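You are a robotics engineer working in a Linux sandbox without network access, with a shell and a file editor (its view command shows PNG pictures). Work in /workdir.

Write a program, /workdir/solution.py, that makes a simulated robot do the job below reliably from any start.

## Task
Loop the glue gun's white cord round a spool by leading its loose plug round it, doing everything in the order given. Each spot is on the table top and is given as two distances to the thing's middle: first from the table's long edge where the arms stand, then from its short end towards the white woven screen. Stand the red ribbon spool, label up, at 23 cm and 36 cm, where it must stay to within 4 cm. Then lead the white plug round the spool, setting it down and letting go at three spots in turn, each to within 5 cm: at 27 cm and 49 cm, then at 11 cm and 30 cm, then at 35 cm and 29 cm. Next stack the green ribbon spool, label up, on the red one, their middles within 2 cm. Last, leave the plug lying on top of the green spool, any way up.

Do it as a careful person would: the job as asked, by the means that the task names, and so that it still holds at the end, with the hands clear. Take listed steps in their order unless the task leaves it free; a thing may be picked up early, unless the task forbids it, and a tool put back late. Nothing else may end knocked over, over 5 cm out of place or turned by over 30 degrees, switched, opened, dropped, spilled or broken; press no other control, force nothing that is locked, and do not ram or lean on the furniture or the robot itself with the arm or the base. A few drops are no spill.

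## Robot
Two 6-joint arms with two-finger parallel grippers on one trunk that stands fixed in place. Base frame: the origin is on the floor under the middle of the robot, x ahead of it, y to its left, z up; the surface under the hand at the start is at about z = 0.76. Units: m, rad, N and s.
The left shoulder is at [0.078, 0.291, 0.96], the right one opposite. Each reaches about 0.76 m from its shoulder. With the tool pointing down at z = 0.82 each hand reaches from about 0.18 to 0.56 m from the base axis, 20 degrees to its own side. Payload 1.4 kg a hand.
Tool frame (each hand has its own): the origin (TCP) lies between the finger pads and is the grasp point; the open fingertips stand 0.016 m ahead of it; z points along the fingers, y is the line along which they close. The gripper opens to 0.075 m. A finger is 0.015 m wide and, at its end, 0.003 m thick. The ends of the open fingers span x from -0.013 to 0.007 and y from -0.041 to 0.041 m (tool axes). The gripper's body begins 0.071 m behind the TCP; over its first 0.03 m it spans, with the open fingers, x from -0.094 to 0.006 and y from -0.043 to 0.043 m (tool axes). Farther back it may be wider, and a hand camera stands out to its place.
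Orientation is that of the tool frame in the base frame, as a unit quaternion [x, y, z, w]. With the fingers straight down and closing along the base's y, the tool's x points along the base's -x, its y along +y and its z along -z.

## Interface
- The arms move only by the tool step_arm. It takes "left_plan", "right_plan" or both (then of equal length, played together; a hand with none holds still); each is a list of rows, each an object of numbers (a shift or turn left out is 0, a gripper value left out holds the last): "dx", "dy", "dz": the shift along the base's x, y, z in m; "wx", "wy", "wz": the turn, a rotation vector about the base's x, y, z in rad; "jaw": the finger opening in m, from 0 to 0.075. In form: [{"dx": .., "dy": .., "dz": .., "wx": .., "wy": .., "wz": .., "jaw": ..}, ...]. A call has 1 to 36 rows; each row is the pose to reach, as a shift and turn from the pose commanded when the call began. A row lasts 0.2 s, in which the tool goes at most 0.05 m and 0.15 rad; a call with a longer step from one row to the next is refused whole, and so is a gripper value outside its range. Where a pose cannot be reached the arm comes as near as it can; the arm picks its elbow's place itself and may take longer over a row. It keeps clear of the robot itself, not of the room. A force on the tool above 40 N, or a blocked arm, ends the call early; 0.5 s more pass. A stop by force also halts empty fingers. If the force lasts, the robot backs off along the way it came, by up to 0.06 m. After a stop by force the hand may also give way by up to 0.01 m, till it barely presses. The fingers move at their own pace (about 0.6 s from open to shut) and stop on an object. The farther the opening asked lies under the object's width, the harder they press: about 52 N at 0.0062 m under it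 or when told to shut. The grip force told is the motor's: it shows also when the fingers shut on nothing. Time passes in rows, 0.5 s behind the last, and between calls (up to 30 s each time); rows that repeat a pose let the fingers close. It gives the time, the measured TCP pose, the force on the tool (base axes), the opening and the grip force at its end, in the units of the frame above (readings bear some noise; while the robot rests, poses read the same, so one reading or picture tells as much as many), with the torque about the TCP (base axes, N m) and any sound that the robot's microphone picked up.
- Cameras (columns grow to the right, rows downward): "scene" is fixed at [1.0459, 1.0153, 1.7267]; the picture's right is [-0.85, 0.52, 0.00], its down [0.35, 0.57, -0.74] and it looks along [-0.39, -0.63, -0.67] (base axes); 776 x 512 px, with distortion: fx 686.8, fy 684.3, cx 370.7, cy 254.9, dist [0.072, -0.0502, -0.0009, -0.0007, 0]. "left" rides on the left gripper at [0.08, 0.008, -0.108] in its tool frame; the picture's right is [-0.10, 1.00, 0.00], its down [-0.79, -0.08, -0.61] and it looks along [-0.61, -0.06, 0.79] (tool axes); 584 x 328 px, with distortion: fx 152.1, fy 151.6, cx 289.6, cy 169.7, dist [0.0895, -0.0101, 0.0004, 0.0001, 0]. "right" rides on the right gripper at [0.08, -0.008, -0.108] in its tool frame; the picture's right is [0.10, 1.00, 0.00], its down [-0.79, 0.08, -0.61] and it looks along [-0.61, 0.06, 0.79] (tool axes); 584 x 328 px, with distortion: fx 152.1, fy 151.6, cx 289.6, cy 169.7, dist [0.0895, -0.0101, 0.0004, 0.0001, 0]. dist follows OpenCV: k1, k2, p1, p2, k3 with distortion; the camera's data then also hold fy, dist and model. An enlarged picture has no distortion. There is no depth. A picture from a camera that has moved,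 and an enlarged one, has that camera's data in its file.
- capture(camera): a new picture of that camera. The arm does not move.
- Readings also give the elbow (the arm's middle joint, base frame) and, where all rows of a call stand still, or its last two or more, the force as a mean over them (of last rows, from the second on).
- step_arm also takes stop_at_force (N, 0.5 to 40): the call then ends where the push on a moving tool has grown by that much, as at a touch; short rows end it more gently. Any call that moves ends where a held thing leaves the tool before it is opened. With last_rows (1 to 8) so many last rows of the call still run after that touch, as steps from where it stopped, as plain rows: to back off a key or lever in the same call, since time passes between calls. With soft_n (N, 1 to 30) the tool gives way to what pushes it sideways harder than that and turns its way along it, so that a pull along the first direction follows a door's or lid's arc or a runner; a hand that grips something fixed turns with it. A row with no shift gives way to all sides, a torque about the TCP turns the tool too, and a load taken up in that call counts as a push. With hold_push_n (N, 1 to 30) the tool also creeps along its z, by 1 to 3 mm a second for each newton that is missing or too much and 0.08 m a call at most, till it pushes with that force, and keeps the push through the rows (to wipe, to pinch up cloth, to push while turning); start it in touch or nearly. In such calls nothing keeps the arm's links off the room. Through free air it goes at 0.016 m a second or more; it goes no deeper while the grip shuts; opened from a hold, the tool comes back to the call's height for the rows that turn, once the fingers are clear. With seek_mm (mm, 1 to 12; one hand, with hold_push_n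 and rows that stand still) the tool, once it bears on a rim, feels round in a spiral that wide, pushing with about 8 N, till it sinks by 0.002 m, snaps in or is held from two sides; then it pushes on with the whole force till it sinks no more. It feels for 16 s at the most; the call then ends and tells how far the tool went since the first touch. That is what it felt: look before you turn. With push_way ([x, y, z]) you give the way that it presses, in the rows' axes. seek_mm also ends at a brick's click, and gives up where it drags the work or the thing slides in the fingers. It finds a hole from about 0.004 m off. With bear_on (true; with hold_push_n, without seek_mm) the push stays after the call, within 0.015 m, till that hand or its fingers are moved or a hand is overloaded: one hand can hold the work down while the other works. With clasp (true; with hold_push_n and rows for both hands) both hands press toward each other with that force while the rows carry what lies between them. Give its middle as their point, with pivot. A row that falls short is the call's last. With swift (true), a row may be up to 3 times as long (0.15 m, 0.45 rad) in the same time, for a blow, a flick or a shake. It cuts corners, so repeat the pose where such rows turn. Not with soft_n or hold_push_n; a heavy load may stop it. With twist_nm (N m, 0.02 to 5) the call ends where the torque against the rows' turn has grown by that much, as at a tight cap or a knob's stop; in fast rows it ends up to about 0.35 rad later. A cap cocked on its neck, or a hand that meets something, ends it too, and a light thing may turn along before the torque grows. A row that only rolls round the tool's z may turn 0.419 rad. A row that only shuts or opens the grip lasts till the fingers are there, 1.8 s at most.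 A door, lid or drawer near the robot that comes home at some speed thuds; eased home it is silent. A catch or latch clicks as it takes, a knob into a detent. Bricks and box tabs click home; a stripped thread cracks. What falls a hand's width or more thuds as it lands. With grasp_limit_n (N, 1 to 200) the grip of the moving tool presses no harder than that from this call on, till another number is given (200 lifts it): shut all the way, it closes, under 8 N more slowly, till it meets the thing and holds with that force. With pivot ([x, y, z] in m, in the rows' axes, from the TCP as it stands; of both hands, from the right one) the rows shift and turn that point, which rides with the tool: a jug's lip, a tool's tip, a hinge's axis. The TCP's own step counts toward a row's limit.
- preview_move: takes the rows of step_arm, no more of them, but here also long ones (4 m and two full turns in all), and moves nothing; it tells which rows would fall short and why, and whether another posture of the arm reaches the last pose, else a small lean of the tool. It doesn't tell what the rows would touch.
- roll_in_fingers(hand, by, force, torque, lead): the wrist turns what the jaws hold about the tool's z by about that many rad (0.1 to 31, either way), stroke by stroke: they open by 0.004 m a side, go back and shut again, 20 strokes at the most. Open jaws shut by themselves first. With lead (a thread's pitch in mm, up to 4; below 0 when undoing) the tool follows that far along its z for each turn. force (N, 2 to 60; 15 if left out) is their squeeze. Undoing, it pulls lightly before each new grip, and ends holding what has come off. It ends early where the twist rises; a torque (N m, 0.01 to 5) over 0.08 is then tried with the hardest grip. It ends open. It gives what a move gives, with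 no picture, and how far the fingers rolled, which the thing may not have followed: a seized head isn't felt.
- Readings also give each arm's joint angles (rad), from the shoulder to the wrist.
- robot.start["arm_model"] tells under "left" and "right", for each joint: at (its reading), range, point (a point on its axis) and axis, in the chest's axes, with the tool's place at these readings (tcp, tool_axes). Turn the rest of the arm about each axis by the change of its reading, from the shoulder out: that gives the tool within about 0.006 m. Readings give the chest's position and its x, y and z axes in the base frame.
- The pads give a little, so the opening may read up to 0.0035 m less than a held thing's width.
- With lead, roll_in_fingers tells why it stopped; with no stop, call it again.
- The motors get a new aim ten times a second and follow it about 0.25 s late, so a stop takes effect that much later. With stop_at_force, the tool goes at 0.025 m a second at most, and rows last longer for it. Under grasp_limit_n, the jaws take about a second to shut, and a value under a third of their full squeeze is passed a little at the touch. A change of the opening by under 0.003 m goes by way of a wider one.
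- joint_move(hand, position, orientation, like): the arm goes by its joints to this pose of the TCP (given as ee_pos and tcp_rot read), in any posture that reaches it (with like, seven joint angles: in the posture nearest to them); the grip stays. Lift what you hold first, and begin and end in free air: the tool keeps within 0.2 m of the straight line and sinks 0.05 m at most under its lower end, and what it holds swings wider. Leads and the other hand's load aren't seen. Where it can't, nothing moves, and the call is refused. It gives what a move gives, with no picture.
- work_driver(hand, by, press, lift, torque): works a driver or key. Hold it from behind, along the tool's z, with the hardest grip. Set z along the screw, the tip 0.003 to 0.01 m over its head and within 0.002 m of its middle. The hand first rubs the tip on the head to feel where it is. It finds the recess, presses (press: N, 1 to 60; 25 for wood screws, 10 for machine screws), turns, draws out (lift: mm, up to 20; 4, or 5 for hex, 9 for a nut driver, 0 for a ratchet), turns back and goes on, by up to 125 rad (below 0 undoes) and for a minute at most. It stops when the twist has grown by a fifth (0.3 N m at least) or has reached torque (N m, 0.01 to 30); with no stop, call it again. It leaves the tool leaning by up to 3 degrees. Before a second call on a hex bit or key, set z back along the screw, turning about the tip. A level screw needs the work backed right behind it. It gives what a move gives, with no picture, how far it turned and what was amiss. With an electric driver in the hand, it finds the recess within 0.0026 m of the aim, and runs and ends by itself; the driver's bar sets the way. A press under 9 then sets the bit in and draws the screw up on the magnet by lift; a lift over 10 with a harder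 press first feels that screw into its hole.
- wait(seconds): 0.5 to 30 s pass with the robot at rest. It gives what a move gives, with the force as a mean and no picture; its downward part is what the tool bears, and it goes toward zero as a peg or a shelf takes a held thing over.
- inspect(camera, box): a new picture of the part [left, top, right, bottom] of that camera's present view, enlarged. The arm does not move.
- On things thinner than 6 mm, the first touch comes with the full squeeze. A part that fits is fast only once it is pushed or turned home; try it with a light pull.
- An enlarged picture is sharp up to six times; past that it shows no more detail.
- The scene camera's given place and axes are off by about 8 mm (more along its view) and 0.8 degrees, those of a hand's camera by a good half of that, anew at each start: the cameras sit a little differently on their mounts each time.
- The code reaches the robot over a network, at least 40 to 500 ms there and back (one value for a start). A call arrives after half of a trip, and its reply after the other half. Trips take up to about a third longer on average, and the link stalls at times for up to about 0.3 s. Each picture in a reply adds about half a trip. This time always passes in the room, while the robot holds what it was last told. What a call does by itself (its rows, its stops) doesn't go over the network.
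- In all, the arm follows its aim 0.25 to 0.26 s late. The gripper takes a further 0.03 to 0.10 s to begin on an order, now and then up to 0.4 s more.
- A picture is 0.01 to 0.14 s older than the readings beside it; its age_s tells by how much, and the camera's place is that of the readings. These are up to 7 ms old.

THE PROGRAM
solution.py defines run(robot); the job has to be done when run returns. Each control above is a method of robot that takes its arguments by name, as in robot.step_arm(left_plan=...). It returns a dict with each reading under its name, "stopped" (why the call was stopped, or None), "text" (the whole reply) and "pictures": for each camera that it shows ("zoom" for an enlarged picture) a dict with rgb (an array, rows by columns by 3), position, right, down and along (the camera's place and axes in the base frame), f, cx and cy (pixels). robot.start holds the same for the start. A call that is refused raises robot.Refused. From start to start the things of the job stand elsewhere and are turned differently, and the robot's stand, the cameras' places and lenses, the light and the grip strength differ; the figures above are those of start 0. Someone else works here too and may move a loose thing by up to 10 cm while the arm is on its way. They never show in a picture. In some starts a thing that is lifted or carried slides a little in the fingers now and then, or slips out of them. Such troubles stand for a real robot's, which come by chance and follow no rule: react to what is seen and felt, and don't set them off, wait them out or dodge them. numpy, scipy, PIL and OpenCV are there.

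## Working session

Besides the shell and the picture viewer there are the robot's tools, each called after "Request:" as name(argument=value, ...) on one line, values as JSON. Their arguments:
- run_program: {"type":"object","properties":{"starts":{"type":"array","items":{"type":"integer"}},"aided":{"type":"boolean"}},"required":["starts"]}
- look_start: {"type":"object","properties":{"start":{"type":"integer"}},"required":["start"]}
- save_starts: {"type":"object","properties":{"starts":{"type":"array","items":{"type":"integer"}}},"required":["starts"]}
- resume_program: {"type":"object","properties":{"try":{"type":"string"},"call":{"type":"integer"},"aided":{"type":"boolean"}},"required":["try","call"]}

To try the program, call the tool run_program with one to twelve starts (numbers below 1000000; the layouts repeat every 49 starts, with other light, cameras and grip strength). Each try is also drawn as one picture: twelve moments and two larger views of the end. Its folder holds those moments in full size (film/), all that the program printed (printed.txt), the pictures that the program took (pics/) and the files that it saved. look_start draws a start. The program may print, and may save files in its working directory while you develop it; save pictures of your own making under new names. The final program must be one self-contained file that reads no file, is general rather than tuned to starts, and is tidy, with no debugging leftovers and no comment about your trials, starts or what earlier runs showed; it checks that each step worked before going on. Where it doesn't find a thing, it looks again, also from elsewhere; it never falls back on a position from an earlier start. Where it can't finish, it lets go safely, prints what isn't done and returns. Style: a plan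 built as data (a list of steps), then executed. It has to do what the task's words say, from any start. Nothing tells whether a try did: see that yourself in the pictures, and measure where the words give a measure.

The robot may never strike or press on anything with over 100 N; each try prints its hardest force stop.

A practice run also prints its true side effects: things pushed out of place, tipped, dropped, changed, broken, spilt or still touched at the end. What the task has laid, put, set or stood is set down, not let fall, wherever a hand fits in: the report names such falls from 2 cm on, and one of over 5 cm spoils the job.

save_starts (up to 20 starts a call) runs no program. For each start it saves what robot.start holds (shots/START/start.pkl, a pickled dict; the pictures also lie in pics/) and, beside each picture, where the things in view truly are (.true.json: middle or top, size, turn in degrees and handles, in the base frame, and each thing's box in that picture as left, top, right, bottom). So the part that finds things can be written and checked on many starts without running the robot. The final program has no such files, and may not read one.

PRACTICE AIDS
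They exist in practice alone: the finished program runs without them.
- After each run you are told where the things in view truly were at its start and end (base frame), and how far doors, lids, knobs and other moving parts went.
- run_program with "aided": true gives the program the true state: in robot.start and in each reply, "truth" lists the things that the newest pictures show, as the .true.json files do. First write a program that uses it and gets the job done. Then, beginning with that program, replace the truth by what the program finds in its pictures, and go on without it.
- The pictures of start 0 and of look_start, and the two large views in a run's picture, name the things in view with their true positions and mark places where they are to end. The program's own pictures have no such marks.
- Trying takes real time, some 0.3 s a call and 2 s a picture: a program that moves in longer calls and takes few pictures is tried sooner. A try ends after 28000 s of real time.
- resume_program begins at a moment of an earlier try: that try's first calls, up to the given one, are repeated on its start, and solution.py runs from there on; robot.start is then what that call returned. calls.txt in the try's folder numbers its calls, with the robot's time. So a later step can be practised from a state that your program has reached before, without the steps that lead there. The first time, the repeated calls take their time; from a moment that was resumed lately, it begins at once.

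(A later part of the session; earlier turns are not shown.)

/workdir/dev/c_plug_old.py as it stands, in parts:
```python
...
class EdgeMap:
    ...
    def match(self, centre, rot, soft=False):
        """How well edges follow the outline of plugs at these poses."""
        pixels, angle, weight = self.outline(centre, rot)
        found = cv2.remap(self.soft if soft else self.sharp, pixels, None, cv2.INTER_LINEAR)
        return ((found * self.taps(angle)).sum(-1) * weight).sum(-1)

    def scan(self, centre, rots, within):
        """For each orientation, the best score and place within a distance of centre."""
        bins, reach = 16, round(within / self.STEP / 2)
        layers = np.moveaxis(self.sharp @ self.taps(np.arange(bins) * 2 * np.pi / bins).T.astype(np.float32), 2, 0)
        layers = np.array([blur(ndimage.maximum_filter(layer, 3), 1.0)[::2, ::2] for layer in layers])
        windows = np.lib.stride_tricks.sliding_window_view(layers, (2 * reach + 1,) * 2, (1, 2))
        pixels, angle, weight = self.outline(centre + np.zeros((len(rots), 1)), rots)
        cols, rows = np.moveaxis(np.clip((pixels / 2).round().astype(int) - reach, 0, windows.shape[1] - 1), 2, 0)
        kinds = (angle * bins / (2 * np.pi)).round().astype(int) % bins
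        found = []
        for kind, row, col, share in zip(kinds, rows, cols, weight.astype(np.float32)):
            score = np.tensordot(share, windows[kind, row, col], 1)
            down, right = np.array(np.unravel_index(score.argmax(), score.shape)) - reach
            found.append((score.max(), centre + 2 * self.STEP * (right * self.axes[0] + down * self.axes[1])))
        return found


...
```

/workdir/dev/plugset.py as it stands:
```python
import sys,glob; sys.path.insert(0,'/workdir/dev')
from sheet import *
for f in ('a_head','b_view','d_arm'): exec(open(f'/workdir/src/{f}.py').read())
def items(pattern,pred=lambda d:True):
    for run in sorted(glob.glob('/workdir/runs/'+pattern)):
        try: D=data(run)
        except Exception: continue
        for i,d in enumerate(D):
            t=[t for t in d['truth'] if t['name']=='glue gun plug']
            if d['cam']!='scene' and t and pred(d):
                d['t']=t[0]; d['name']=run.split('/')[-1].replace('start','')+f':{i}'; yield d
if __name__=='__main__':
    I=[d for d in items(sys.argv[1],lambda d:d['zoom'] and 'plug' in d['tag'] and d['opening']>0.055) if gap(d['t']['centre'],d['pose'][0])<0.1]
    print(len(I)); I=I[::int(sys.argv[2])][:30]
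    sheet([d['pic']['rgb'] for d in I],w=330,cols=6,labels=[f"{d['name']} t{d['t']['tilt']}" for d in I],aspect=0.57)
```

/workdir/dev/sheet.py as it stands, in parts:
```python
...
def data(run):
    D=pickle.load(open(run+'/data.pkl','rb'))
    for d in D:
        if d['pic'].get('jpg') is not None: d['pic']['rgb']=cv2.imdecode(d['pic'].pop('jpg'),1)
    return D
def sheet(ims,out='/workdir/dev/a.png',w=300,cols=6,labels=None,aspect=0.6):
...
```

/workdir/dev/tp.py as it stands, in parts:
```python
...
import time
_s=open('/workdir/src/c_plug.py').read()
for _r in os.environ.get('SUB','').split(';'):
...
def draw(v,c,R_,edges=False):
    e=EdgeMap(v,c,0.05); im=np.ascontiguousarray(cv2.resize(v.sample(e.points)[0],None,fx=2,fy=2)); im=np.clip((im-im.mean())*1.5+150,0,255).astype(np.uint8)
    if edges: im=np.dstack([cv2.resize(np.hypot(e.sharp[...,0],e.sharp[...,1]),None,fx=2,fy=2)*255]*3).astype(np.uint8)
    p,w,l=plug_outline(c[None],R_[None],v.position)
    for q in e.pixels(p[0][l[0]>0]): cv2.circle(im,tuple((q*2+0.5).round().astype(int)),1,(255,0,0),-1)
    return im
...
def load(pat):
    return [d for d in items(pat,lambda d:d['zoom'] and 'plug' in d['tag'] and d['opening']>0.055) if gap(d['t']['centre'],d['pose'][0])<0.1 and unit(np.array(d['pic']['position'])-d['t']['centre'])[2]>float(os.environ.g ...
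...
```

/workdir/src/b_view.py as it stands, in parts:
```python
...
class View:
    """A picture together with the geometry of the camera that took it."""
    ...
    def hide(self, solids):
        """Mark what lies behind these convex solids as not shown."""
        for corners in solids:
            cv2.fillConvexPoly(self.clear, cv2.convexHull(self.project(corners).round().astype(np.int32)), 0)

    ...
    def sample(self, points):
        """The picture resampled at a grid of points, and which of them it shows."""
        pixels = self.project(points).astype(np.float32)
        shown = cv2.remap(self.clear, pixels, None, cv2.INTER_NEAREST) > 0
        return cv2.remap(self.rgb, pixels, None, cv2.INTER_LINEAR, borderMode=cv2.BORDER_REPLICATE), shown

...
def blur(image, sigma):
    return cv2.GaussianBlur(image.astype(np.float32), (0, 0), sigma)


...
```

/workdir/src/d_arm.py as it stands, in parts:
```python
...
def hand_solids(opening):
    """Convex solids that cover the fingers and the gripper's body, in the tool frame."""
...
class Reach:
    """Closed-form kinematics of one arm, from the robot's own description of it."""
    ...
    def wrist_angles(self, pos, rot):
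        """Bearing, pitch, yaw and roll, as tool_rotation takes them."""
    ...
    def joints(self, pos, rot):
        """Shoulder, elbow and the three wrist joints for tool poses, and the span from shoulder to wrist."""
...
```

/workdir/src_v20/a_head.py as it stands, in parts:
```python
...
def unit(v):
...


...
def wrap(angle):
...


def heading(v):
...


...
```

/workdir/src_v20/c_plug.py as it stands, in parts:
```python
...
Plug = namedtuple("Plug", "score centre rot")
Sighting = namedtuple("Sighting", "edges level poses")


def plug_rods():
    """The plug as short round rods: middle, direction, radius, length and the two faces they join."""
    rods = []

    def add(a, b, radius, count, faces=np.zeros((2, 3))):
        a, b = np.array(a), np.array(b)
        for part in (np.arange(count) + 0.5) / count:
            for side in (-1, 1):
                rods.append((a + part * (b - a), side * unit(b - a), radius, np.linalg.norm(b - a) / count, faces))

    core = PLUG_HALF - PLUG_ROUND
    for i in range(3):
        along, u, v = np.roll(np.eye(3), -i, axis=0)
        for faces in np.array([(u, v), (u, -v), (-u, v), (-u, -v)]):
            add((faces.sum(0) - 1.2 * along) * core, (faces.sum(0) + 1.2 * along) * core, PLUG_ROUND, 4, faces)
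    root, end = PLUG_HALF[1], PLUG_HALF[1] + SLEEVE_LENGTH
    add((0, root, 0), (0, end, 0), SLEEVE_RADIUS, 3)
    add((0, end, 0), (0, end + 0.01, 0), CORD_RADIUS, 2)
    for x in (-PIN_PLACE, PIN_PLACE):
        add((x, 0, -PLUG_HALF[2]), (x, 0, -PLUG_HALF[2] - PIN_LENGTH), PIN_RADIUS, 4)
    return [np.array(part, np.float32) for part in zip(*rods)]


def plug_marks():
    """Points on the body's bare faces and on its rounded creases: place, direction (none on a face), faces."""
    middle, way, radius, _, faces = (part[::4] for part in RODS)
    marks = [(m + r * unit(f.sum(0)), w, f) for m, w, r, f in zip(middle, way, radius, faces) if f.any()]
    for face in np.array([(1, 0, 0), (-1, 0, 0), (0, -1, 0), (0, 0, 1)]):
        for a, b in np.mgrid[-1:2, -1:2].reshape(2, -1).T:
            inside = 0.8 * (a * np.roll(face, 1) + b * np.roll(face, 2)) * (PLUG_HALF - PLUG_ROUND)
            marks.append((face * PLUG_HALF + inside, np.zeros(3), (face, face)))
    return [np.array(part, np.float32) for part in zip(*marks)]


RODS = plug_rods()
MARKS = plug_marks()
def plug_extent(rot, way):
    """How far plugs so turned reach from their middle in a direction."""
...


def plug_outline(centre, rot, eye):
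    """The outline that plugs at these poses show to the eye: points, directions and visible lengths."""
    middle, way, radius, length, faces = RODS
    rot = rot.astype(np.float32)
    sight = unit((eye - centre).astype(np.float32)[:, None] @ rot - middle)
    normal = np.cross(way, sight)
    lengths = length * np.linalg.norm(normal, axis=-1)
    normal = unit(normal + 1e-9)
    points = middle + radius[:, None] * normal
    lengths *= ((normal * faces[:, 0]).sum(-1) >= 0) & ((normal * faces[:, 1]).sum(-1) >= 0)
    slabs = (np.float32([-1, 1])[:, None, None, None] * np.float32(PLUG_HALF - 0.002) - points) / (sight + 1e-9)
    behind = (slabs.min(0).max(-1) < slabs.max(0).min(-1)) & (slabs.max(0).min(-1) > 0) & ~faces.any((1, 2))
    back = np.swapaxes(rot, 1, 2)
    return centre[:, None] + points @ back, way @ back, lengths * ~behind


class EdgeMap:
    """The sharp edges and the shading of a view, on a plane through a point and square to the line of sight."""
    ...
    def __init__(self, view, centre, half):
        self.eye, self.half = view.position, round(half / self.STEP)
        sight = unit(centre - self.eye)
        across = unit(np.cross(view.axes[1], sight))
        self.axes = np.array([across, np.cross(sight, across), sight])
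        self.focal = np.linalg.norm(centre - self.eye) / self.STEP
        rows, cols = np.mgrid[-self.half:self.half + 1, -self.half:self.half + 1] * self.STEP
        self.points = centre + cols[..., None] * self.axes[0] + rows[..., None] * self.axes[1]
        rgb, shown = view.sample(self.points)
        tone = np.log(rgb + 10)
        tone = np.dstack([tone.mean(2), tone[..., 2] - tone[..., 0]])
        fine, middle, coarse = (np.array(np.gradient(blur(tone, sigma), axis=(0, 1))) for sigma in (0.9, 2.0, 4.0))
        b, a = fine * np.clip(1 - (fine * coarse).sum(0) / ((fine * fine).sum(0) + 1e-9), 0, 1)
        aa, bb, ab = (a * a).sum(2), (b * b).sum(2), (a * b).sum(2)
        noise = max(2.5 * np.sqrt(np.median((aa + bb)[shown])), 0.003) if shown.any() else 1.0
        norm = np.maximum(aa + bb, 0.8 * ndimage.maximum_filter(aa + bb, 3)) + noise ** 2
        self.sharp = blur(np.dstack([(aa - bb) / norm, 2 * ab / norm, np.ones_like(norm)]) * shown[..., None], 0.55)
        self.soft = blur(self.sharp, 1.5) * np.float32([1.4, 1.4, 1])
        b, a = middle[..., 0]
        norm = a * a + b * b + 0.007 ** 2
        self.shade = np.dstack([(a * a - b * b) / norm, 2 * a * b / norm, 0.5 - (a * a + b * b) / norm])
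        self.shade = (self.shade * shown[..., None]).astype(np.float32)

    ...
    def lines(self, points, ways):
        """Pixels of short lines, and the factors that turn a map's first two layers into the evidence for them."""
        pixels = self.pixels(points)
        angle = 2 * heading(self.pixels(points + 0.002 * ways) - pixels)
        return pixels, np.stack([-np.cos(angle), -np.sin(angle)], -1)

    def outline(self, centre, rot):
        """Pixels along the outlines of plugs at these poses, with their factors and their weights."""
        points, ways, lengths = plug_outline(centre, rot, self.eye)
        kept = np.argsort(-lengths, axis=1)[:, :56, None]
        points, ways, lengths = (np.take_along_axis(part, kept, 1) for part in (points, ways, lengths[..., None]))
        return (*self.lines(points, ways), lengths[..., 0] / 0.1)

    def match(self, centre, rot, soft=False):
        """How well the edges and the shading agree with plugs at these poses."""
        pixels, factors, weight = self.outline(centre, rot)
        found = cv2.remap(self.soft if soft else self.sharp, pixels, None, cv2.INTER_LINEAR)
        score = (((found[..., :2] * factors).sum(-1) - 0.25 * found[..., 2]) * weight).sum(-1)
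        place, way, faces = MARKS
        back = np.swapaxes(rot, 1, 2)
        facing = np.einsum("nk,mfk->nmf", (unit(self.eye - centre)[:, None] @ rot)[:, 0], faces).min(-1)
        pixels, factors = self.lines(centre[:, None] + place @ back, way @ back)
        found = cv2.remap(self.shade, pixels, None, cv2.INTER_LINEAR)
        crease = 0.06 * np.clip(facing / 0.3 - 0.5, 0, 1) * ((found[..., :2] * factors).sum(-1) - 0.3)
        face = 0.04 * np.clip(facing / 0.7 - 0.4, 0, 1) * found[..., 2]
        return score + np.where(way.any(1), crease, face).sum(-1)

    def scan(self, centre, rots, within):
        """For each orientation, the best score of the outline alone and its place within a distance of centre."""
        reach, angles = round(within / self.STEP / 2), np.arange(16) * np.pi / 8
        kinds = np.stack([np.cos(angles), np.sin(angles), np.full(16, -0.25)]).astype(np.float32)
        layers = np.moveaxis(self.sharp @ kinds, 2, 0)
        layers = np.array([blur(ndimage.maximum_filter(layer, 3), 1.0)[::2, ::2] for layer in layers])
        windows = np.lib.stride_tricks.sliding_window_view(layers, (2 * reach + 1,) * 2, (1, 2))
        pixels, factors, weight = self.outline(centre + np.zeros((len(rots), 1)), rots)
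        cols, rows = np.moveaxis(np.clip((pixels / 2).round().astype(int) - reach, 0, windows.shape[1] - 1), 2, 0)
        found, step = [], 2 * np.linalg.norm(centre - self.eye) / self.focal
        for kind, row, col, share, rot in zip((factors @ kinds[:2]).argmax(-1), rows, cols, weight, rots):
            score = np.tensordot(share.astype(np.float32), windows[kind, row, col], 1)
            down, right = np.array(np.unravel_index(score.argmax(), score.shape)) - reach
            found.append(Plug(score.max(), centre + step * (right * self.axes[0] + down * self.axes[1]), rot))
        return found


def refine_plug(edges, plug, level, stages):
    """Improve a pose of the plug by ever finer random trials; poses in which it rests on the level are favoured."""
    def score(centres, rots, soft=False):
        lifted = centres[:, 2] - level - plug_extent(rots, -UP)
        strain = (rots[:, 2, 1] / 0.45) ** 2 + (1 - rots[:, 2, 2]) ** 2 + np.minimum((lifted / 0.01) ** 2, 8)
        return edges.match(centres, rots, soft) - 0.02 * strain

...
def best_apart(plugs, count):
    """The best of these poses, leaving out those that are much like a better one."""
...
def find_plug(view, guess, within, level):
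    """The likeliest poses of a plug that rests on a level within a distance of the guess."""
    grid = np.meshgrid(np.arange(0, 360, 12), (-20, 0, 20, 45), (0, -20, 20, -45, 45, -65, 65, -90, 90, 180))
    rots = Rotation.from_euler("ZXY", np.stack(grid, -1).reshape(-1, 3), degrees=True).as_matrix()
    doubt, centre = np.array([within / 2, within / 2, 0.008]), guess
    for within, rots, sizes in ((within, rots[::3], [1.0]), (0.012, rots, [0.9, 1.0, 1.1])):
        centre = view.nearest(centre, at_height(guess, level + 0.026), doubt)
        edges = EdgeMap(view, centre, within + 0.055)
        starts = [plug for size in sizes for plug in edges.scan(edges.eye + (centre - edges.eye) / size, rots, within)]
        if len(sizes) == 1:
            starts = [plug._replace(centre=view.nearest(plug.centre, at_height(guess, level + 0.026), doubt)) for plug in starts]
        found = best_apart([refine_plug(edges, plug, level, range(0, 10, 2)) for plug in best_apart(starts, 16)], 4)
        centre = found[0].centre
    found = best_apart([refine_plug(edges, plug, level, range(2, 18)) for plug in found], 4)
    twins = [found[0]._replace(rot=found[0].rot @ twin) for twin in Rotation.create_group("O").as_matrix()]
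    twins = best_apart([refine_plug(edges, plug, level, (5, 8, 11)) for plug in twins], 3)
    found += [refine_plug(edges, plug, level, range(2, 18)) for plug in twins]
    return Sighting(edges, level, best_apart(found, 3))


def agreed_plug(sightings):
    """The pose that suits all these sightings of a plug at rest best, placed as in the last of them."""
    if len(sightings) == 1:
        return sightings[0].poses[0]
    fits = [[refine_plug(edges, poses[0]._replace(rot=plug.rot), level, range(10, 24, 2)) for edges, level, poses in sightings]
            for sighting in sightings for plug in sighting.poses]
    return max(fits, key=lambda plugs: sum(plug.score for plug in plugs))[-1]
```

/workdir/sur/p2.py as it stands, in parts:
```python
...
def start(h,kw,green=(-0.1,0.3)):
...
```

```bash
cd /workdir/dev && python3 - <<'EOF'
from tp import *
L=list(items('021_start37',lambda d:d['zoom'] and 'plug' in d['tag'] and d['opening']>0.055)); print(len(L))
d=L[0]; print(d.keys()); v=View(d['pic'],d['shift']); pos,rot=d['pose']; v.hide(pos+hand_solids(d['opening'])@rot.T); C=np.array(d['t']['centre'])
print(v.sample((C+np.random.default_rng(0).normal(0,0.012,(40,3)))[None])[1].mean())
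EOF
sed -i 's/    L=items(pat,\(.*\)); sh={}/    L=list(items(pat,\1)); sh={}/' mk.py && python3 mk.py /workdir/dev/bench.pkl '016*' '017*' '018*' '020*' '021_start[0-2]*' '021_start[3-9]*'
```

```text
18
dict_keys(['n', 'cam', 'zoom', 'tag', 'pic', 't', 'truth', 'pose', 'opening', 'fit', 'shift', 'name'])
1.0
016* 47
017* 81
018* 143
020* 170
021_start[0-2]* 267
021_start[3-9]* 326
```

```bash
cd /workdir && cat > dev/tb.py <<'EOF'
"""tb.py step [offset]: detector benchmark; env SUB='a=>b;..'"""
from tp import *
from multiprocessing import Pool
I=pickle.load(open('/workdir/dev/bench.pkl','rb'))
def view_of(d):
    p=dict(d['pic']); p['rgb']=cv2.imdecode(p['rgb'],1); v=View(p,d['shift']); pos,rot=d['pose']; v.hide(pos+hand_solids(d['opening'])@rot.T); return v
def errs(p,t):
    ty=np.radians(t['yaw']); hy=heading(p.rot[:,1])
    c=[wrap(hy-ty-np.pi/2)]+([wrap(heading(p.rot[:,0])-ty)] if t['tilt']>25 else [])+([wrap(hy-ty),wrap(hy-ty+np.pi),wrap(hy-ty+np.pi/2)] if t['tilt']>60 else [])
    return gap(p.centre,np.array(t['centre']))*1000,np.degrees(min(c,key=abs)),np.degrees(np.arccos(p.rot[2,2]))-t['tilt']
def isbad(e,t): return e[0]>38 or abs(e[1])>(20 if t['tilt']<25 else 35) or abs(e[2])>22
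def level_of(d): z=d['t']['centre'][2]; return TABLE_Z+(0 if z<0.80 else 0.068 if z>0.83 else 0.034)+(0.005 if d['cam']=='right' else 0)
def new(i):
    d=I[i]; v=view_of(d); C=np.array(d['t']['centre']); lev=level_of(d)
    t0=time.time(); P=find_plug(v,C+[0.012,-0.01,0.005],0.045,lev).poses; p=P[0]; t=d['t']
    return (i,p.score,*errs(p,t),(p.centre[2]-plug_extent(p.rot,-UP)-lev)*1000,time.time()-t0,np.degrees(np.arcsin(unit(v.position-C)[2])),isbad(errs(p,t),t),all(isbad(errs(q,t),t) for q in P)),[tuple(q) for q in P]
if __name__=='__main__':
    K=range(int(sys.argv[2]) if len(sys.argv)>2 else 0,len(I),int(sys.argv[1]))
    with Pool(2) as P: N=P.map(new,K)
    pickle.dump(N,open('/tmp/tb.pkl','wb'))
    E=np.array([n[0] for n in N],float); bad=E[:,8]>0
    print(os.environ.get('SUB','')[:60],'n',len(E),'bad',bad.sum(),'top3bad',int(E[:,9].sum()),'posbad',(E[:,2]>38).sum(),'z',np.percentile(E[~bad,5],[5,25,50,75,95]).round(),'tilt',np.percentile(abs(E[~bad,4]),[50,90]).round(),'time',E[:,6].mean().round(2),'good',np.percentile(E[~bad,1],[0,5,50]).round(2),'by elev',[(int(bad[(E[:,7]>a)&(E[:,7]<=b)].sum()),int(((E[:,7]>a)&(E[:,7]<=b)).sum())) for a,b in((0,45),(45,60),(60,72),(72,90))])
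    k=np.nonzero(bad)[0][:24]
    if len(k): sheet([draw(view_of(I[int(E[i,0])]),*N[i][1][0][1:]) for i in k],w=200,cols=8,aspect=1,labels=['%d %.2f %.0f %.0f t%d'%(*E[i,[0,1,3,4]],I[int(E[i,0])]['t']['tilt']) for i in k])
EOF
cd dev && time python3 tb.py 2
```

```text
 n 163 bad 23 top3bad 14 posbad 6 z [-17. -11.  -4.  -1.   5.] tilt [ 4. 12.] time 2.4 good [0.16 0.27 0.5 ] by elev [(12, 61), (4, 45), (5, 39), (2, 18)]
real	3m22.997s
user	6m29.254s
sys	0m0.539s
```

View /workdir/dev/a.png

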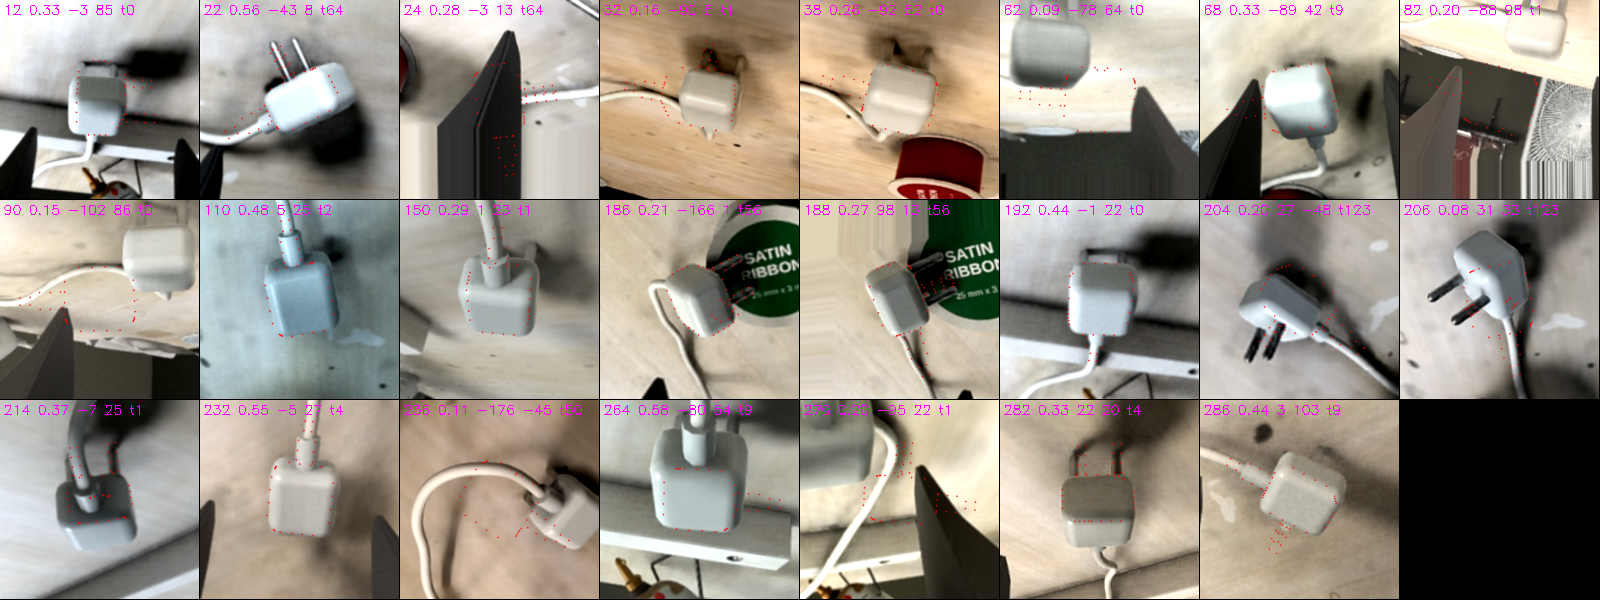

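```bash
cd /workdir && python3 - <<'EOF'
p='src/c_plug.py'; s=open(p).read()
s=s.replace('''        self.sharp = blur(np.dstack([(aa - bb) / norm, 2 * ab / norm, np.ones_like(norm)]) * shown[..., None], 0.55)
        self.soft = blur(self.sharp, 1.5) * np.float32([1.4, 1.4, 1])
''','''        b, a = middle[..., 1] / np.sqrt((middle[..., 1] ** 2).sum(0) + 0.008 ** 2) * 0.5
        self.sharp = blur(np.dstack([(aa - bb) / norm, 2 * ab / norm, np.ones_like(norm), a, b]) * shown[..., None], 0.55)
        self.soft = blur(self.sharp, 1.5) * np.float32([1.4, 1.4, 1, 1.2, 1.2])
''')
s=s.replace('''        """Pixels of short lines, and the factors that turn a map's first two layers into the evidence for them."""
        pixels = self.pixels(points)
        angle = 2 * heading(self.pixels(points + 0.002 * ways) - pixels)
        return pixels, np.stack([-np.cos(angle), -np.sin(angle)], -1)
''','''        """Pixels of short lines, and their directions in the map."""
        pixels = self.pixels(points)
        return pixels, heading(self.pixels(points + 0.002 * ways) - pixels)

    @staticmethod
    def factors(angle):
        """What turns the map's layers into the evidence for an outline with this direction."""
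        return np.stack([-np.cos(2 * angle), -np.sin(2 * angle), 0 * angle - 0.25, -np.sin(angle), np.cos(angle)], -1)
''')
s=s.replace('''        """Pixels along the outlines of plugs at these poses, with their factors and their weights."""''','''        """Pixels along the outlines of plugs at these poses, with their directions and their weights."""''')
s=s.replace('''        return (*self.lines(points, ways), lengths[..., 0] / 0.1)''','''        size = self.focal * self.STEP / np.linalg.norm(centre - self.eye, axis=1, keepdims=True)
        return (*self.lines(points, ways), lengths[..., 0] * size ** 1 / 0.1)''')
s=s.replace('''        pixels, factors, weight = self.outline(centre, rot)
        found = cv2.remap(self.soft if soft else self.sharp, pixels, None, cv2.INTER_LINEAR)
        score = (((found[..., :2] * factors).sum(-1) - 0.25 * found[..., 2]) * weight).sum(-1)
''','''        pixels, angle, weight = self.outline(centre, rot)
        found = cv2.remap(self.soft if soft else self.sharp, pixels, None, cv2.INTER_LINEAR)
        score = ((found * self.factors(angle)).sum(-1) * weight).sum(-1)
''')
s=s.replace('''        pixels, factors = self.lines(centre[:, None] + place @ back, way @ back)
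''','''        pixels, angle = self.lines(centre[:, None] + place @ back, way @ back)
''')
s=s.replace("((found[..., :2] * factors).sum(-1) - 0.3)","((found * self.factors(angle)[..., :3] * [1, 1, 0]).sum(-1) - 0.3)")
s=s.replace('''        reach, angles = round(within / self.STEP / 2), np.arange(16) * np.pi / 8
        kinds = np.stack([np.cos(angles), np.sin(angles), np.full(16, -0.25)]).astype(np.float32)
        layers = np.moveaxis(self.sharp @ kinds, 2, 0)
''','''        reach = round(within / self.STEP / 2)
        layers = np.moveaxis(self.sharp @ self.factors(np.float32(np.arange(24) * np.pi / 12)).T, 2, 0)
''')
s=s.replace("        pixels, factors, weight = self.outline(centre + np.zeros((len(rots), 1)), rots)","        pixels, angle, weight = self.outline(centre + np.zeros((len(rots), 1)), rots)")
s=s.replace("zip((factors @ kinds[:2]).argmax(-1), rows","zip((angle * 12 / np.pi).round().astype(int) % 24, rows")
s=s.replace("-90, 90, 180))","-90, 90, -125, 125, 180))")
open(p,'w').write(s)
EOF
cd dev && python3 - <<'EOF'
from tb import *
N=pickle.load(open('/tmp/tb.pkl','rb')); r=[]
for n,P in N[:80]:
    if not n[8]:
        d=I[n[0]]; p=Plug(*P[0]); e=EdgeMap(view_of(d),p.centre,0.05); px,a,w=e.outline(p.centre[None],p.rot[None])
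        f=cv2.remap(e.sharp,px,None,cv2.INTER_LINEAR)*e.factors(a); r.append([(f[...,:3].sum(-1)*w).sum(),(f[...,3:].sum(-1)*w).sum()])
print(np.percentile(r,[0,10,50,90],axis=0).round(2))
EOF
```

```text
[[ 0.14 -0.7 ]
 [ 0.24 -0.63]
 [ 0.38 -0.5 ]
 [ 0.55 -0.13]]
```

```bash
cd /workdir && sed -i 's/0 \* angle - 0.25, -np.sin(angle), np.cos(angle)\]/0 * angle - 0.25, np.sin(angle), -np.cos(angle)]/' src/c_plug.py && cd dev && python3 tb.py 2
```

```text
 n 163 bad 26 top3bad 15 posbad 6 z [-15.  -7.  -3.  -0.   8.] tilt [3. 9.] time 2.69 good [0.44 0.57 0.95] by elev [(17, 61), (5, 45), (3, 39), (1, 18)]
```

View /workdir/dev/a.png

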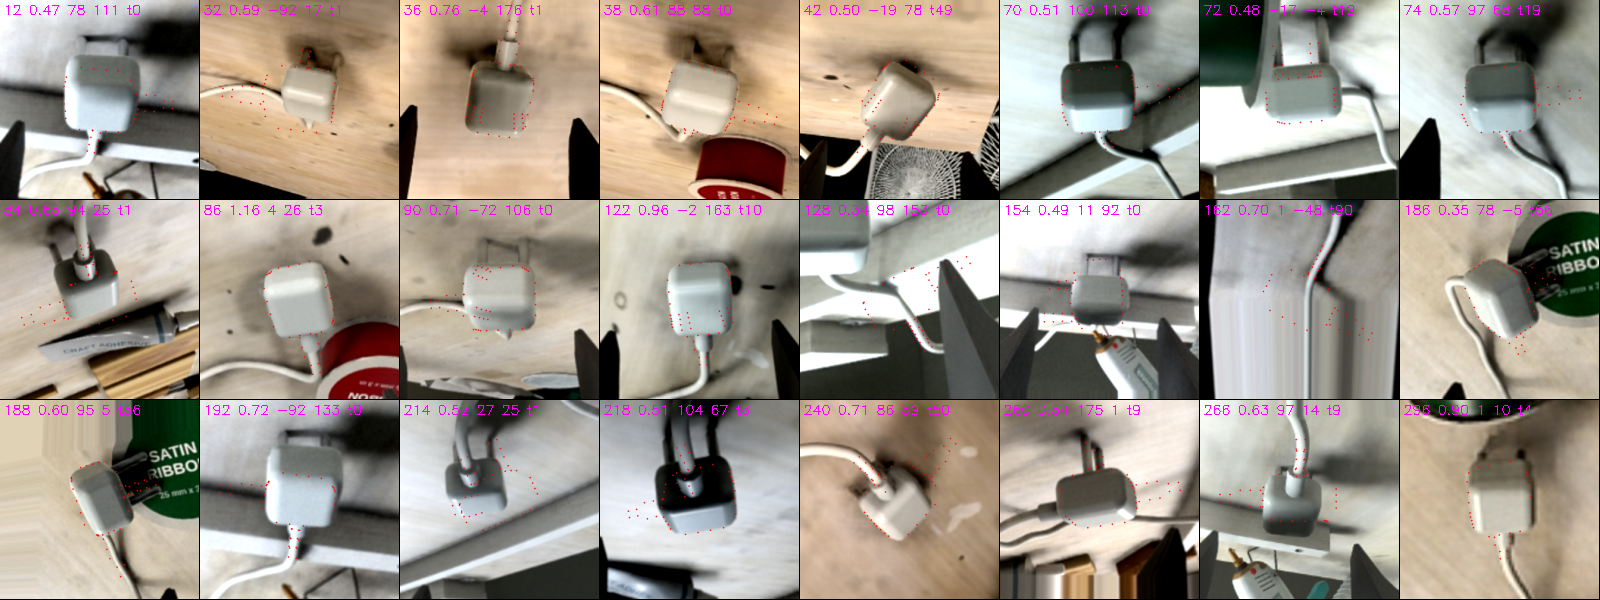

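```bash
cd /workdir && cat > dev/cand.py <<'EOF'
"""mine candidate poses for every benchmark item; appends to /workdir/dev/cand.pkl"""
from tb import *
def mine(i):
    d=I[i]; v=view_of(d); t=d['t']; C=np.array(t['centre']); lev=level_of(d)
    s=find_plug(v,C+[0.012,-0.01,0.005],0.045,lev); e=s.edges; P=list(s.poses)
    P+=[refine_plug(e,P[0]._replace(rot=P[0].rot@tw),lev,range(2,18,2)) for tw in Rotation.create_group("O").as_matrix()]
    if all(isbad(errs(p,t),t) for p in P[:1]):
        R=[Rotation.from_euler('ZXY',[t['yaw']+dy,a*t['tilt'],b*t['tilt']],degrees=True).as_matrix() for dy in ((0,) if t['tilt']<25 else (0,-90,90,180)) for a,b in((0,1),(0,-1),(-1,0),(-.7,.7),(-.7,-.7))]
        e2=EdgeMap(v,C+[0,0,0.008],0.085); S=[p for z in(0.9,1,1.1) for p in e2.scan(e2.eye+(C+[0,0,0.008]-e2.eye)/z,np.array(R),0.028)]
        P+=[refine_plug(e2,p,lev,range(4,20)) for p in best_apart(S,5)]
    return i,[tuple(p) for p in P]
if __name__=='__main__':
    try: A=pickle.load(open('cand.pkl','rb'))
    except Exception: A={}
    with Pool(2) as P:
        for i,c in P.imap_unordered(mine,range(len(I))): A.setdefault(i,[]).extend(c)
    pickle.dump(A,open('cand.pkl','wb'))
EOF
cd dev && rm -f cand.pkl && (time SUB='0 * angle - 0.25=>0 * angle - 0.4;0.008 ** 2) * 0.5=>0.008 ** 2) * 0.3' python3 cand.py) > /tmp/cand.log 2>&1 &
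sleep 1; echo started
```

```text
started
```

```bash
cd /workdir && for s in 4 0; do sed -n '/^s3 plug/,/^stacked/p' runs/021_start$s/log.txt | sed 's/  */ /g;s/np.float32//;s/array//' | cut -c1-110; done; grep -B3 -A1 "this posture" runs/021_start43/log.txt | head -8 | cut -c1-100; python3 - <<'EOF'
import pickle,numpy as np
for f in ('a_head','b_view','d_arm'): exec(open(f'/workdir/src/{f}.py').read())
S=pickle.load(open('/workdir/shots/10/start.pkl','rb'))
R=Reach(S['arm_model']['left'],np.array(S['chest position'])); print(R.links,R.wrist,R.stand_off,R.limits.round(2),S['arm_model']['left']['range'][0],S['arm_model']['left']['at'][0],R.wrist_angles(np.array(S['left_ee_pos']),Rotation.from_quat(S['left_tcp_rot']).as_matrix()),S['left_joint angles'])
D=pickle.load(open('/workdir/runs/021_start43/data.pkl','rb'))
for d in D[2:6]: print(d['n'],d['pose'][0],np.degrees(R.wrist_angles(*d['pose'])).round(),R.joints(*d['pose']))
EOF
```

```text
s3 plug [12. 9. 2.] -52.0 6 [0.4 3. 1.7] [ 1.8 27.7 1.7] call 253
spool red (([0.4461, 0.102 , 0.7965]), (1.4598706))
PLAN green left 0.0
spool green (([0.4535, 0.3726, 0.7943]), (1.4545982))
spool green (([0.4508, 0.3698, 0.7929]), (1.434889))
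 off [ 0.004 -0.0026 0. ]
spool green (([0.4507, 0.3697, 0.7943]), (1.4360676))
 off [-0.0009 0.0007 0. ]
 at [ 0.0035 -0.0001 0.0002]
 opening 0.0691
 down 0.0031 0.0033 -0.0089
 down 0.0002 0.0029 -0.01
 down -0.0001 0.0003 -0.0137
spool green (([0.4497, 0.102 , 0.828 ]), (1.4219657))
stacked plug [12. 9. 2.] -52.0 6 [0.3 3. 1.7] [1.6 2.3 5.1] call 280
s3 plug [10.8 8.6 1.9] -163.0 21 [1.1 2.3 1.7] [ 1.1 27.7 1.7] call 227
spool red (([0.4432, 0.1039, 0.7935]), (1.3851377))
PLAN green left 0.0
spool green (([0.4433, 0.3723, 0.7921]), (1.4560137))
spool green (([0.4419, 0.3709, 0.7921]), (1.430292))
 off [ 0.0005 -0.0016 0. ]
spool green (([0.4426, 0.3709, 0.7921]), (1.4297312))
 off [ 0.001 -0.0001 0. ]
 at [ 0.0024 0.0005 -0. ]
 opening 0.0693
 down 0.0062 0.0043 -0.0069
 down 0.0036 0.0026 -0.0083
 down 0.0006 0.003 -0.0093
 down 0.0003 0.0003 -0.013
spool green (([0.4458, 0.1042, 0.8295]), (1.4064173))
stacked plug [14.3 8.2 2. ] -180.0 8 [1.8 3. 1.7] [1.5 2.2 5.1] call 253
  off [-0.007  -0.0027  0.002 ]
spool green (array([ 0.2811, -0.2052,  0.8114]), np.float32(1.0856352))
  off [-0.0064 -0.0005  0.0019]
   TEXT left hand  an: row 1 (row 1: the arm can't take that pose from this posture; short by 0.008 
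   TEXT left hand  an: row 1 (row 1: the arm can't take that pose from this posture; short by 0.005 
   TEXT left hand  : row 2 (row 2: the arm can't take that pose from this posture; short by 0.009 m 
spool green (array([ 0.2807, -0.204 ,  0.8104]), np.float32(1.1456168))
[0.26395373 0.25226123 0.07400299] [-4.40657998e-02  2.28717819e-05 -1.66352354e-01] 0.020012246250733588 [[-1.54  2.06]
 [-0.21  2.81]
 [-1.3   1.78]
 [-1.54  1.54]
 [-2.06  2.06]] [-2.58309, 3.01942] 0.77336 [-0.77337262  0.00434843  0.00700643 -0.76735741] [0.773, 0.3, 0.0, 1.564, 1.271, 1.578, 0.77]
7 [ 0.2875 -0.1635  0.8378] [-64.  15.   0.  -0.] (array([ 1.01136773,  0.6337147 ,  1.22922143,  0.00454218, -0.00729374]), np.float64(0.4905309487759192))
8 [ 0.2875 -0.1635  0.8378] [-64.  15.   0.  -0.] (array([ 1.01136773,  0.6337147 ,  1.22922143,  0.00454218, -0.00729374]), np.float64(0.4905309487759192))
12 [ 0.279  -0.1945  0.8411] [-66.  16.   1.  -2.] (array([ 1.22605912,  0.20427729,  1.4375707 ,  0.0102417 , -0.03111329]), np.float64(0.5135260291983015))
14 [ 0.2786 -0.1989  0.8351] [-66.  16.   1.  -2.] (array([ 1.33908425,  0.        ,  1.53056282,  0.01100542, -0.04161726]), np.float64(0.5162687894036647))
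```

```bash
cd /workdir/dev && cat > feat.py <<'EOF'
from tb import *
A=pickle.load(open('cand.pkl','rb'))
KIND=np.where(RODS[4].any((1,2)),0,np.where(RODS[0][:,2]<-0.011,3,np.where(RODS[2]>0.003,1,2)))
def feats(i):
    d=I[i]; v=view_of(d); t=d['t']; lev=level_of(d); out=[]; maps=[]
    for p in best_apart([Plug(*p) for p in A[i]],60):
        e=next((m for c,m in maps if np.linalg.norm(c-p.centre)<0.02),None)
        if e is None:
            e=EdgeMap(v,p.centre,0.075); maps.append((p.centre,e))
            tone=np.log(v.sample(e.points)[0]+10).mean(2); g=np.array(np.gradient(blur(tone,1.2))); b,a=g/np.sqrt((g**2).sum(0)+0.015**2); e.lum=np.dstack([a,b]).astype(np.float32)
        pts,ways,L=plug_outline(p.centre[None],p.rot[None],e.eye); px,a=e.lines(pts,ways); w=L[0]/0.1
        F=e.factors(a)[0]; S=cv2.remap(e.sharp,px,None,cv2.INTER_LINEAR)[0]; f=S*F; lum=(cv2.remap(e.lum,px,None,cv2.INTER_LINEAR)[0]*F[:,3:]).sum(1)
        size=e.focal*e.STEP/np.linalg.norm(p.centre-e.eye); x=[]
        for k in range(4):
            m=w*(KIND==k); x+=[f[:,:2].sum(1)@m,f[:,3:].sum(1)@m*2,lum@m,S[:,2]@m]
        place,way,faces=MARKS; facing=(faces@(unit(e.eye-p.centre)@p.rot)).min(-1); px,a=e.lines((p.centre+place@p.rot.T)[None],(way@p.rot.T)[None])
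        S=cv2.remap(e.shade,px,None,cv2.INTER_LINEAR)[0]; c=0.06*np.clip(facing/0.3-0.5,0,1)*way.any(1); fa=0.04*np.clip(facing/0.7-0.4,0,1)*~way.any(1)
        x+=[c@(S[:,:2]*e.factors(a)[0,:,:2]).sum(1),c.sum(),fa@S[:,2],fa.sum()]
        lifted=p.centre[2]-lev-plug_extent(p.rot,-UP)
        x+=[0.02*(p.rot[2,1]/0.45)**2,0.02*(1-p.rot[2,2])**2,0.02*min((lifted/0.01)**2,8)]
        er=errs(p,t); out.append((x,not isbad(er,t),isbad((er[0]*0.9,er[1]*0.8,er[2]*0.75),t)))
    return i,out
if __name__=='__main__':
    with Pool(2) as P: R=P.map(feats,sorted(A))
    pickle.dump(R,open('feat.pkl','wb'))
EOF
cat > learn.py <<'EOF'
import pickle,numpy as np,sys
from scipy.optimize import minimize
R=pickle.load(open('feat.pkl','rb')); G=[]
for i,o in R:
    o=[c for c in o if c[1] or c[2]]
    if any(c[1] for c in o): G.append((np.array([c[0] for c in o]),np.array([c[1] for c in o]),i))
print(len(R),len(G))
names=[p+k for p in 'BSCP' for k in ('edge','chr','lum','len')]+['cr','crlen','fa','falen','pitch','tilt','lift']
w0=np.array([1,0,0,-.25]*4+[1,-.3,1,0,-1,-1,-1.])
def acc(w,G): return [i for X,y,i in G if not y[(X@w).argmax()]]
def fit(G,M,lam=0.3):
    def f(u):
        w=M@u; L=lam*u@u; g=2*lam*u
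        for X,y,i in G:
            s=X@w*10; p=np.exp(s-s.max()); p/=p.sum(); py=p[y].sum(); L-=np.log(py+0.01); q=p*y/max(py,1e-12); g=g-10*M.T@(X.T@(q-p))*py/(py+0.01)
        return L,g
    return M@minimize(f,np.linalg.lstsq(M,w0,rcond=None)[0],jac=True,method='L-BFGS-B').x
def model(spec):
    M=np.array([[n in g.split('+') for g in spec.split()] for n in names],float); cv=sum(len(acc(fit([g for g in G if g[2]//12%4!=k],M),[g for g in G if g[2]//12%4==k])) for k in range(4))
    w=fit(G,M); print(len(acc(w,G)),'cv',cv,*[f"{g}={w[names.index(g.split('+')[0])]:.2f}" for g in spec.split()]); return w
print('old',len(acc(w0,G)))
w=model(' '.join(names))
model(' '.join(n for n in names if 'lum' not in n))
model('Bedge+Sedge+Cedge+Pedge Bchr+Schr+Cchr+Pchr Blen+Slen+Clen+Plen cr crlen fa pitch tilt lift')
model('Bedge Sedge+Cedge Pedge Bchr Schr+Cchr Slum+Clum Plum Blen Slen+Clen Plen cr crlen fa pitch tilt lift')
print(acc(w,G))
EOF
wait; while pgrep -f cand.py >/dev/null; do sleep 5; done; cat /tmp/cand.log; time python3 feat.py && python3 learn.py
```

```text
real	8m40.359s
user	17m3.770s
sys	0m3.844s
326 323
old 14
4 cv 7 Bedge=2.25 Bchr=0.58 Blum=-0.17 Blen=-0.95 Sedge=1.63 Schr=1.52 Slum=0.04 Slen=-1.79 Cedge=2.21 Cchr=1.17 Clum=-0.02 Clen=-1.09 Pedge=2.05 Pchr=0.12 Plum=-0.07 Plen=-0.95 cr=1.27 crlen=1.29 fa=3.05 falen=-0.19 pitch=-0.65 tilt=-2.66 lift=-1.33
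4 cv 8 Bedge=2.17 Bchr=0.55 Blen=-0.94 Sedge=1.70 Schr=1.55 Slen=-1.82 Cedge=2.22 Cchr=1.16 Clen=-1.02 Pedge=2.16 Pchr=0.06 Plen=-0.93 cr=1.36 crlen=1.27 fa=2.97 falen=-0.18 pitch=-0.76 tilt=-2.78 lift=-1.43
5 cv 9 Bedge+Sedge+Cedge+Pedge=3.06 Bchr+Schr+Cchr+Pchr=0.72 Blen+Slen+Clen+Plen=-1.52 cr=1.85 crlen=1.34 fa=3.20 pitch=-0.45 tilt=-2.16 lift=-1.67
3 cv 7 Bedge=2.14 Sedge+Cedge=2.26 Pedge=2.16 Bchr=0.60 Schr+Cchr=1.48 Slum+Clum=-0.06 Plum=-0.07 Blen=-1.04 Slen+Clen=-1.58 Plen=-0.90 cr=1.38 crlen=1.32 fa=3.14 pitch=-0.78 tilt=-2.54 lift=-1.46
[59, 67, 129, 221]
real	0m10.966s
user	0m19.089s
sys	0m1.623s
```

```bash
cd /workdir && python3 - <<'EOF'
p='src/c_plug.py'; s=open(p).read()
s=s.replace('''Sighting = namedtuple("Sighting", "edges level poses")
''','''
# What a part's outline gains from an edge along it (two layers), pays for its length and gains from a whiter inside.
BODY_WEIGHTS, LEAD_WEIGHTS, PIN_WEIGHTS = np.float32([(1, 1, cost, white, white) for cost, white in
                                                      ((0.48, 0.28), (0.7, 0.68), (0.42, 0.0))])
''')
s=s.replace('''radius, length and the two faces they join."""''','''radius, length, the two faces they join and weights."""''')
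s=s.replace("def add(a, b, radius, count, faces=np.zeros((2, 3))):","def add(a, b, radius, count, weights, faces=np.zeros((2, 3))):")
s=s.replace("np.linalg.norm(b - a) / count, faces))","np.linalg.norm(b - a) / count, faces, weights))")
s=s.replace("PLUG_ROUND, 4, faces)","PLUG_ROUND, 4, BODY_WEIGHTS, faces)").replace("SLEEVE_RADIUS, 3)","SLEEVE_RADIUS, 3, LEAD_WEIGHTS)").replace("CORD_RADIUS, 2)","CORD_RADIUS, 2, LEAD_WEIGHTS)").replace("PIN_RADIUS, 4)","PIN_RADIUS, 4, PIN_WEIGHTS)")
s=s.replace("middle, way, radius, _, faces = (part[::4] for part in RODS)","middle, way, radius, _, faces, _ = (part[::4] for part in RODS)")
s=s.replace("middle, way, radius, length, faces = RODS","middle, way, radius, length, faces, _ = RODS")
s=s.replace(" + 0.008 ** 2) * 0.5\n"," + 0.008 ** 2)\n")
s=s.replace("0 * angle - 0.25, np.sin","-np.ones_like(angle), np.sin")
old=s[s.index("        kept = np.argsort(-lengths"):s.index("    def scan(")]
new='''        kept = np.argsort(-lengths, axis=1)[:, :56]
        poses = np.arange(len(kept))[:, None]
        return (*self.lines(points[poses, kept], ways[poses, kept]), lengths[poses, kept, None] / 0.1 * RODS[5][kept])

    def match(self, centre, rot, soft=False):
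        """How well the edges and the shading agree with plugs at these poses."""
        pixels, angle, weights = self.outline(centre, rot)
        found = cv2.remap(self.soft if soft else self.sharp, pixels, None, cv2.INTER_LINEAR)
        score = (found * self.factors(angle) * weights).sum((1, 2))
        place, way, faces = MARKS
        back = np.swapaxes(rot, 1, 2)
        facing = np.einsum("nk,mfk->nmf", (unit(self.eye - centre)[:, None] @ rot)[:, 0], faces).min(-1)
        pixels, angle = self.lines(centre[:, None] + place @ back, way @ back)
        found = cv2.remap(self.shade, pixels, None, cv2.INTER_LINEAR)
        crease = 0.037 * np.clip(facing / 0.3 - 0.5, 0, 1) * (1 + (found[..., :2] * self.factors(angle)[..., :2]).sum(-1))
        face = 0.058 * np.clip(facing / 0.7 - 0.4, 0, 1) * found[..., 2]
        return score + np.where(way.any(1), crease, face).sum(-1)

'''
s=s.replace(old,new)
s=s.replace("self.sharp @ self.factors(np.float32(np.arange(24) * np.pi / 12)).T, 2, 0)","self.sharp @ (self.factors(np.float32(np.arange(24) * np.pi / 12)) * BODY_WEIGHTS).T, 2, 0)")
s=s.replace("        pixels, angle, weight = self.outline(centre + np.zeros((len(rots), 1)), rots)","        pixels, angle, weights = self.outline(centre + np.zeros((len(rots), 1)), rots)")
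s=s.replace("rows, cols, weight, rots):","rows, cols, weights[..., 0], rots):")
s=s.replace("strain = (rots[:, 2, 1] / 0.45) ** 2 + (1 - rots[:, 2, 2]) ** 2 + np.minimum((lifted / 0.01) ** 2, 8)","strain = (rots[:, 2, 1] / 0.6) ** 2 + (1 - rots[:, 2, 2]) ** 2 + np.minimum((lifted / 0.011) ** 2, 8)")
s=s.replace("    return Sighting(edges, level, best_apart(found, 3))","    return best_apart(found, 3)")
s=s[:s.index("def agreed_plug(")]
open(p,'w').write(s)
p='dev/tb.py'; s=open(p).read(); s=s.replace("0.045,lev).poses; p","0.045,lev); p"); open(p,'w').write(s)
EOF
cd dev && python3 tb.py 2
```

```text
 n 163 bad 29 top3bad 26 posbad 24 z [-19. -13.  -5.  -1.   6.] tilt [ 3. 11.] time 3.03 good [0.11 0.21 0.51] by elev [(18, 61), (11, 45), (0, 39), (0, 18)]
```

View /workdir/dev/a.png

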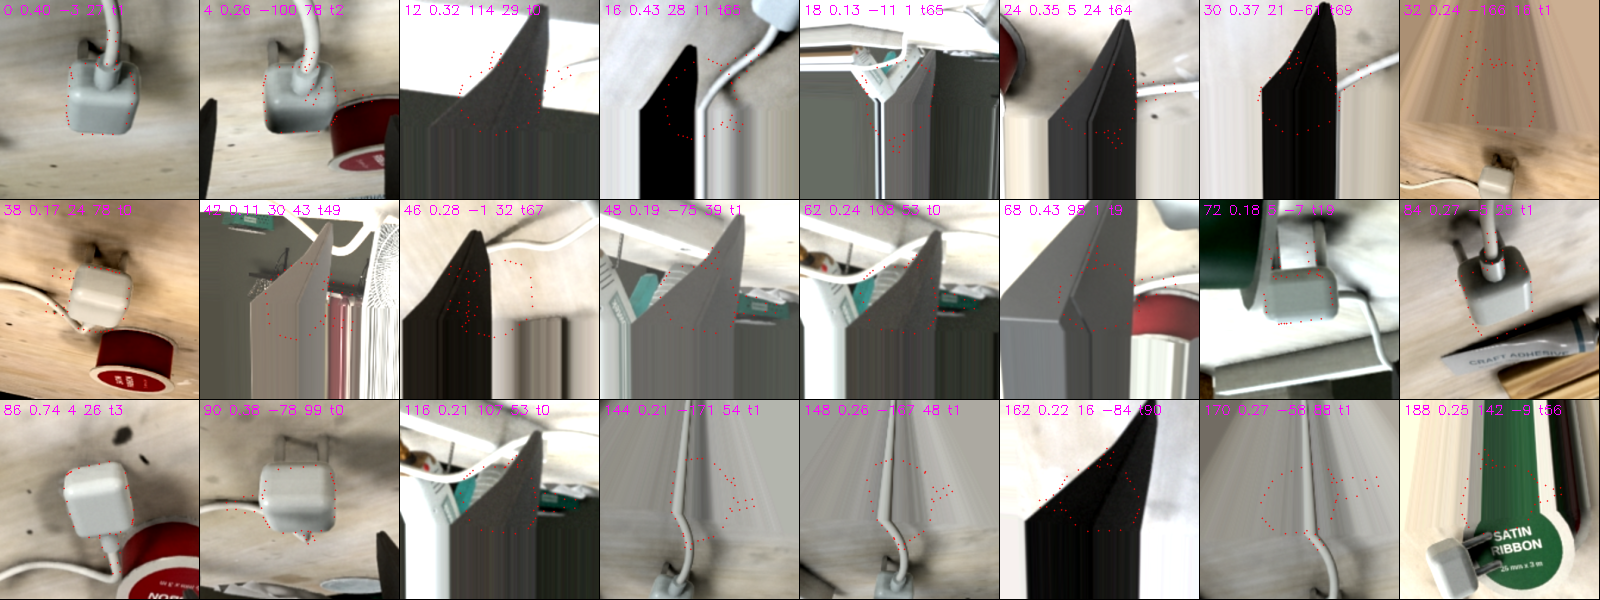

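```bash
cd /workdir && python3 - <<'EOF'
p='src/c_plug.py'; s=open(p).read()
old="        self.sharp = blur(np.dstack([(aa - bb) / norm, 2 * ab / norm, np.ones_like(norm), a, b]) * shown[..., None], 0.55)\n"
new="        layers = [(aa - bb) / norm, 2 * ab / norm, np.ones_like(norm), a, b]\n        self.sharp = blur(np.where(shown[..., None], np.dstack(layers), [0, 0, 0.8, 0, 0]), 0.55)\n"
assert old in s; s=s.replace(old,new)
open(p,'w').write(s)
EOF
cd dev && python3 tb.py 2 && SUB='(lifted / 0.011)=>(lifted / 0.006);** 2, 8)=>** 2, 12)' python3 tb.py 2
```

```text
 n 163 bad 12 top3bad 7 posbad 5 z [-19. -13.  -6.  -1.   7.] tilt [ 3. 11.] time 3.2 good [0.11 0.2  0.48] by elev [(9, 61), (3, 45), (0, 39), (0, 18)]
(lifted / 0.011)=>(lifted / 0.006);** 2, 8)=>** 2, 12) n 163 bad 13 top3bad 7 posbad 6 z [-15.  -8.  -4.  -1.   6.] tilt [ 4. 10.] time 3.16 good [0.06 0.18 0.46] by elev [(9, 61), (3, 45), (1, 39), (0, 18)]
```

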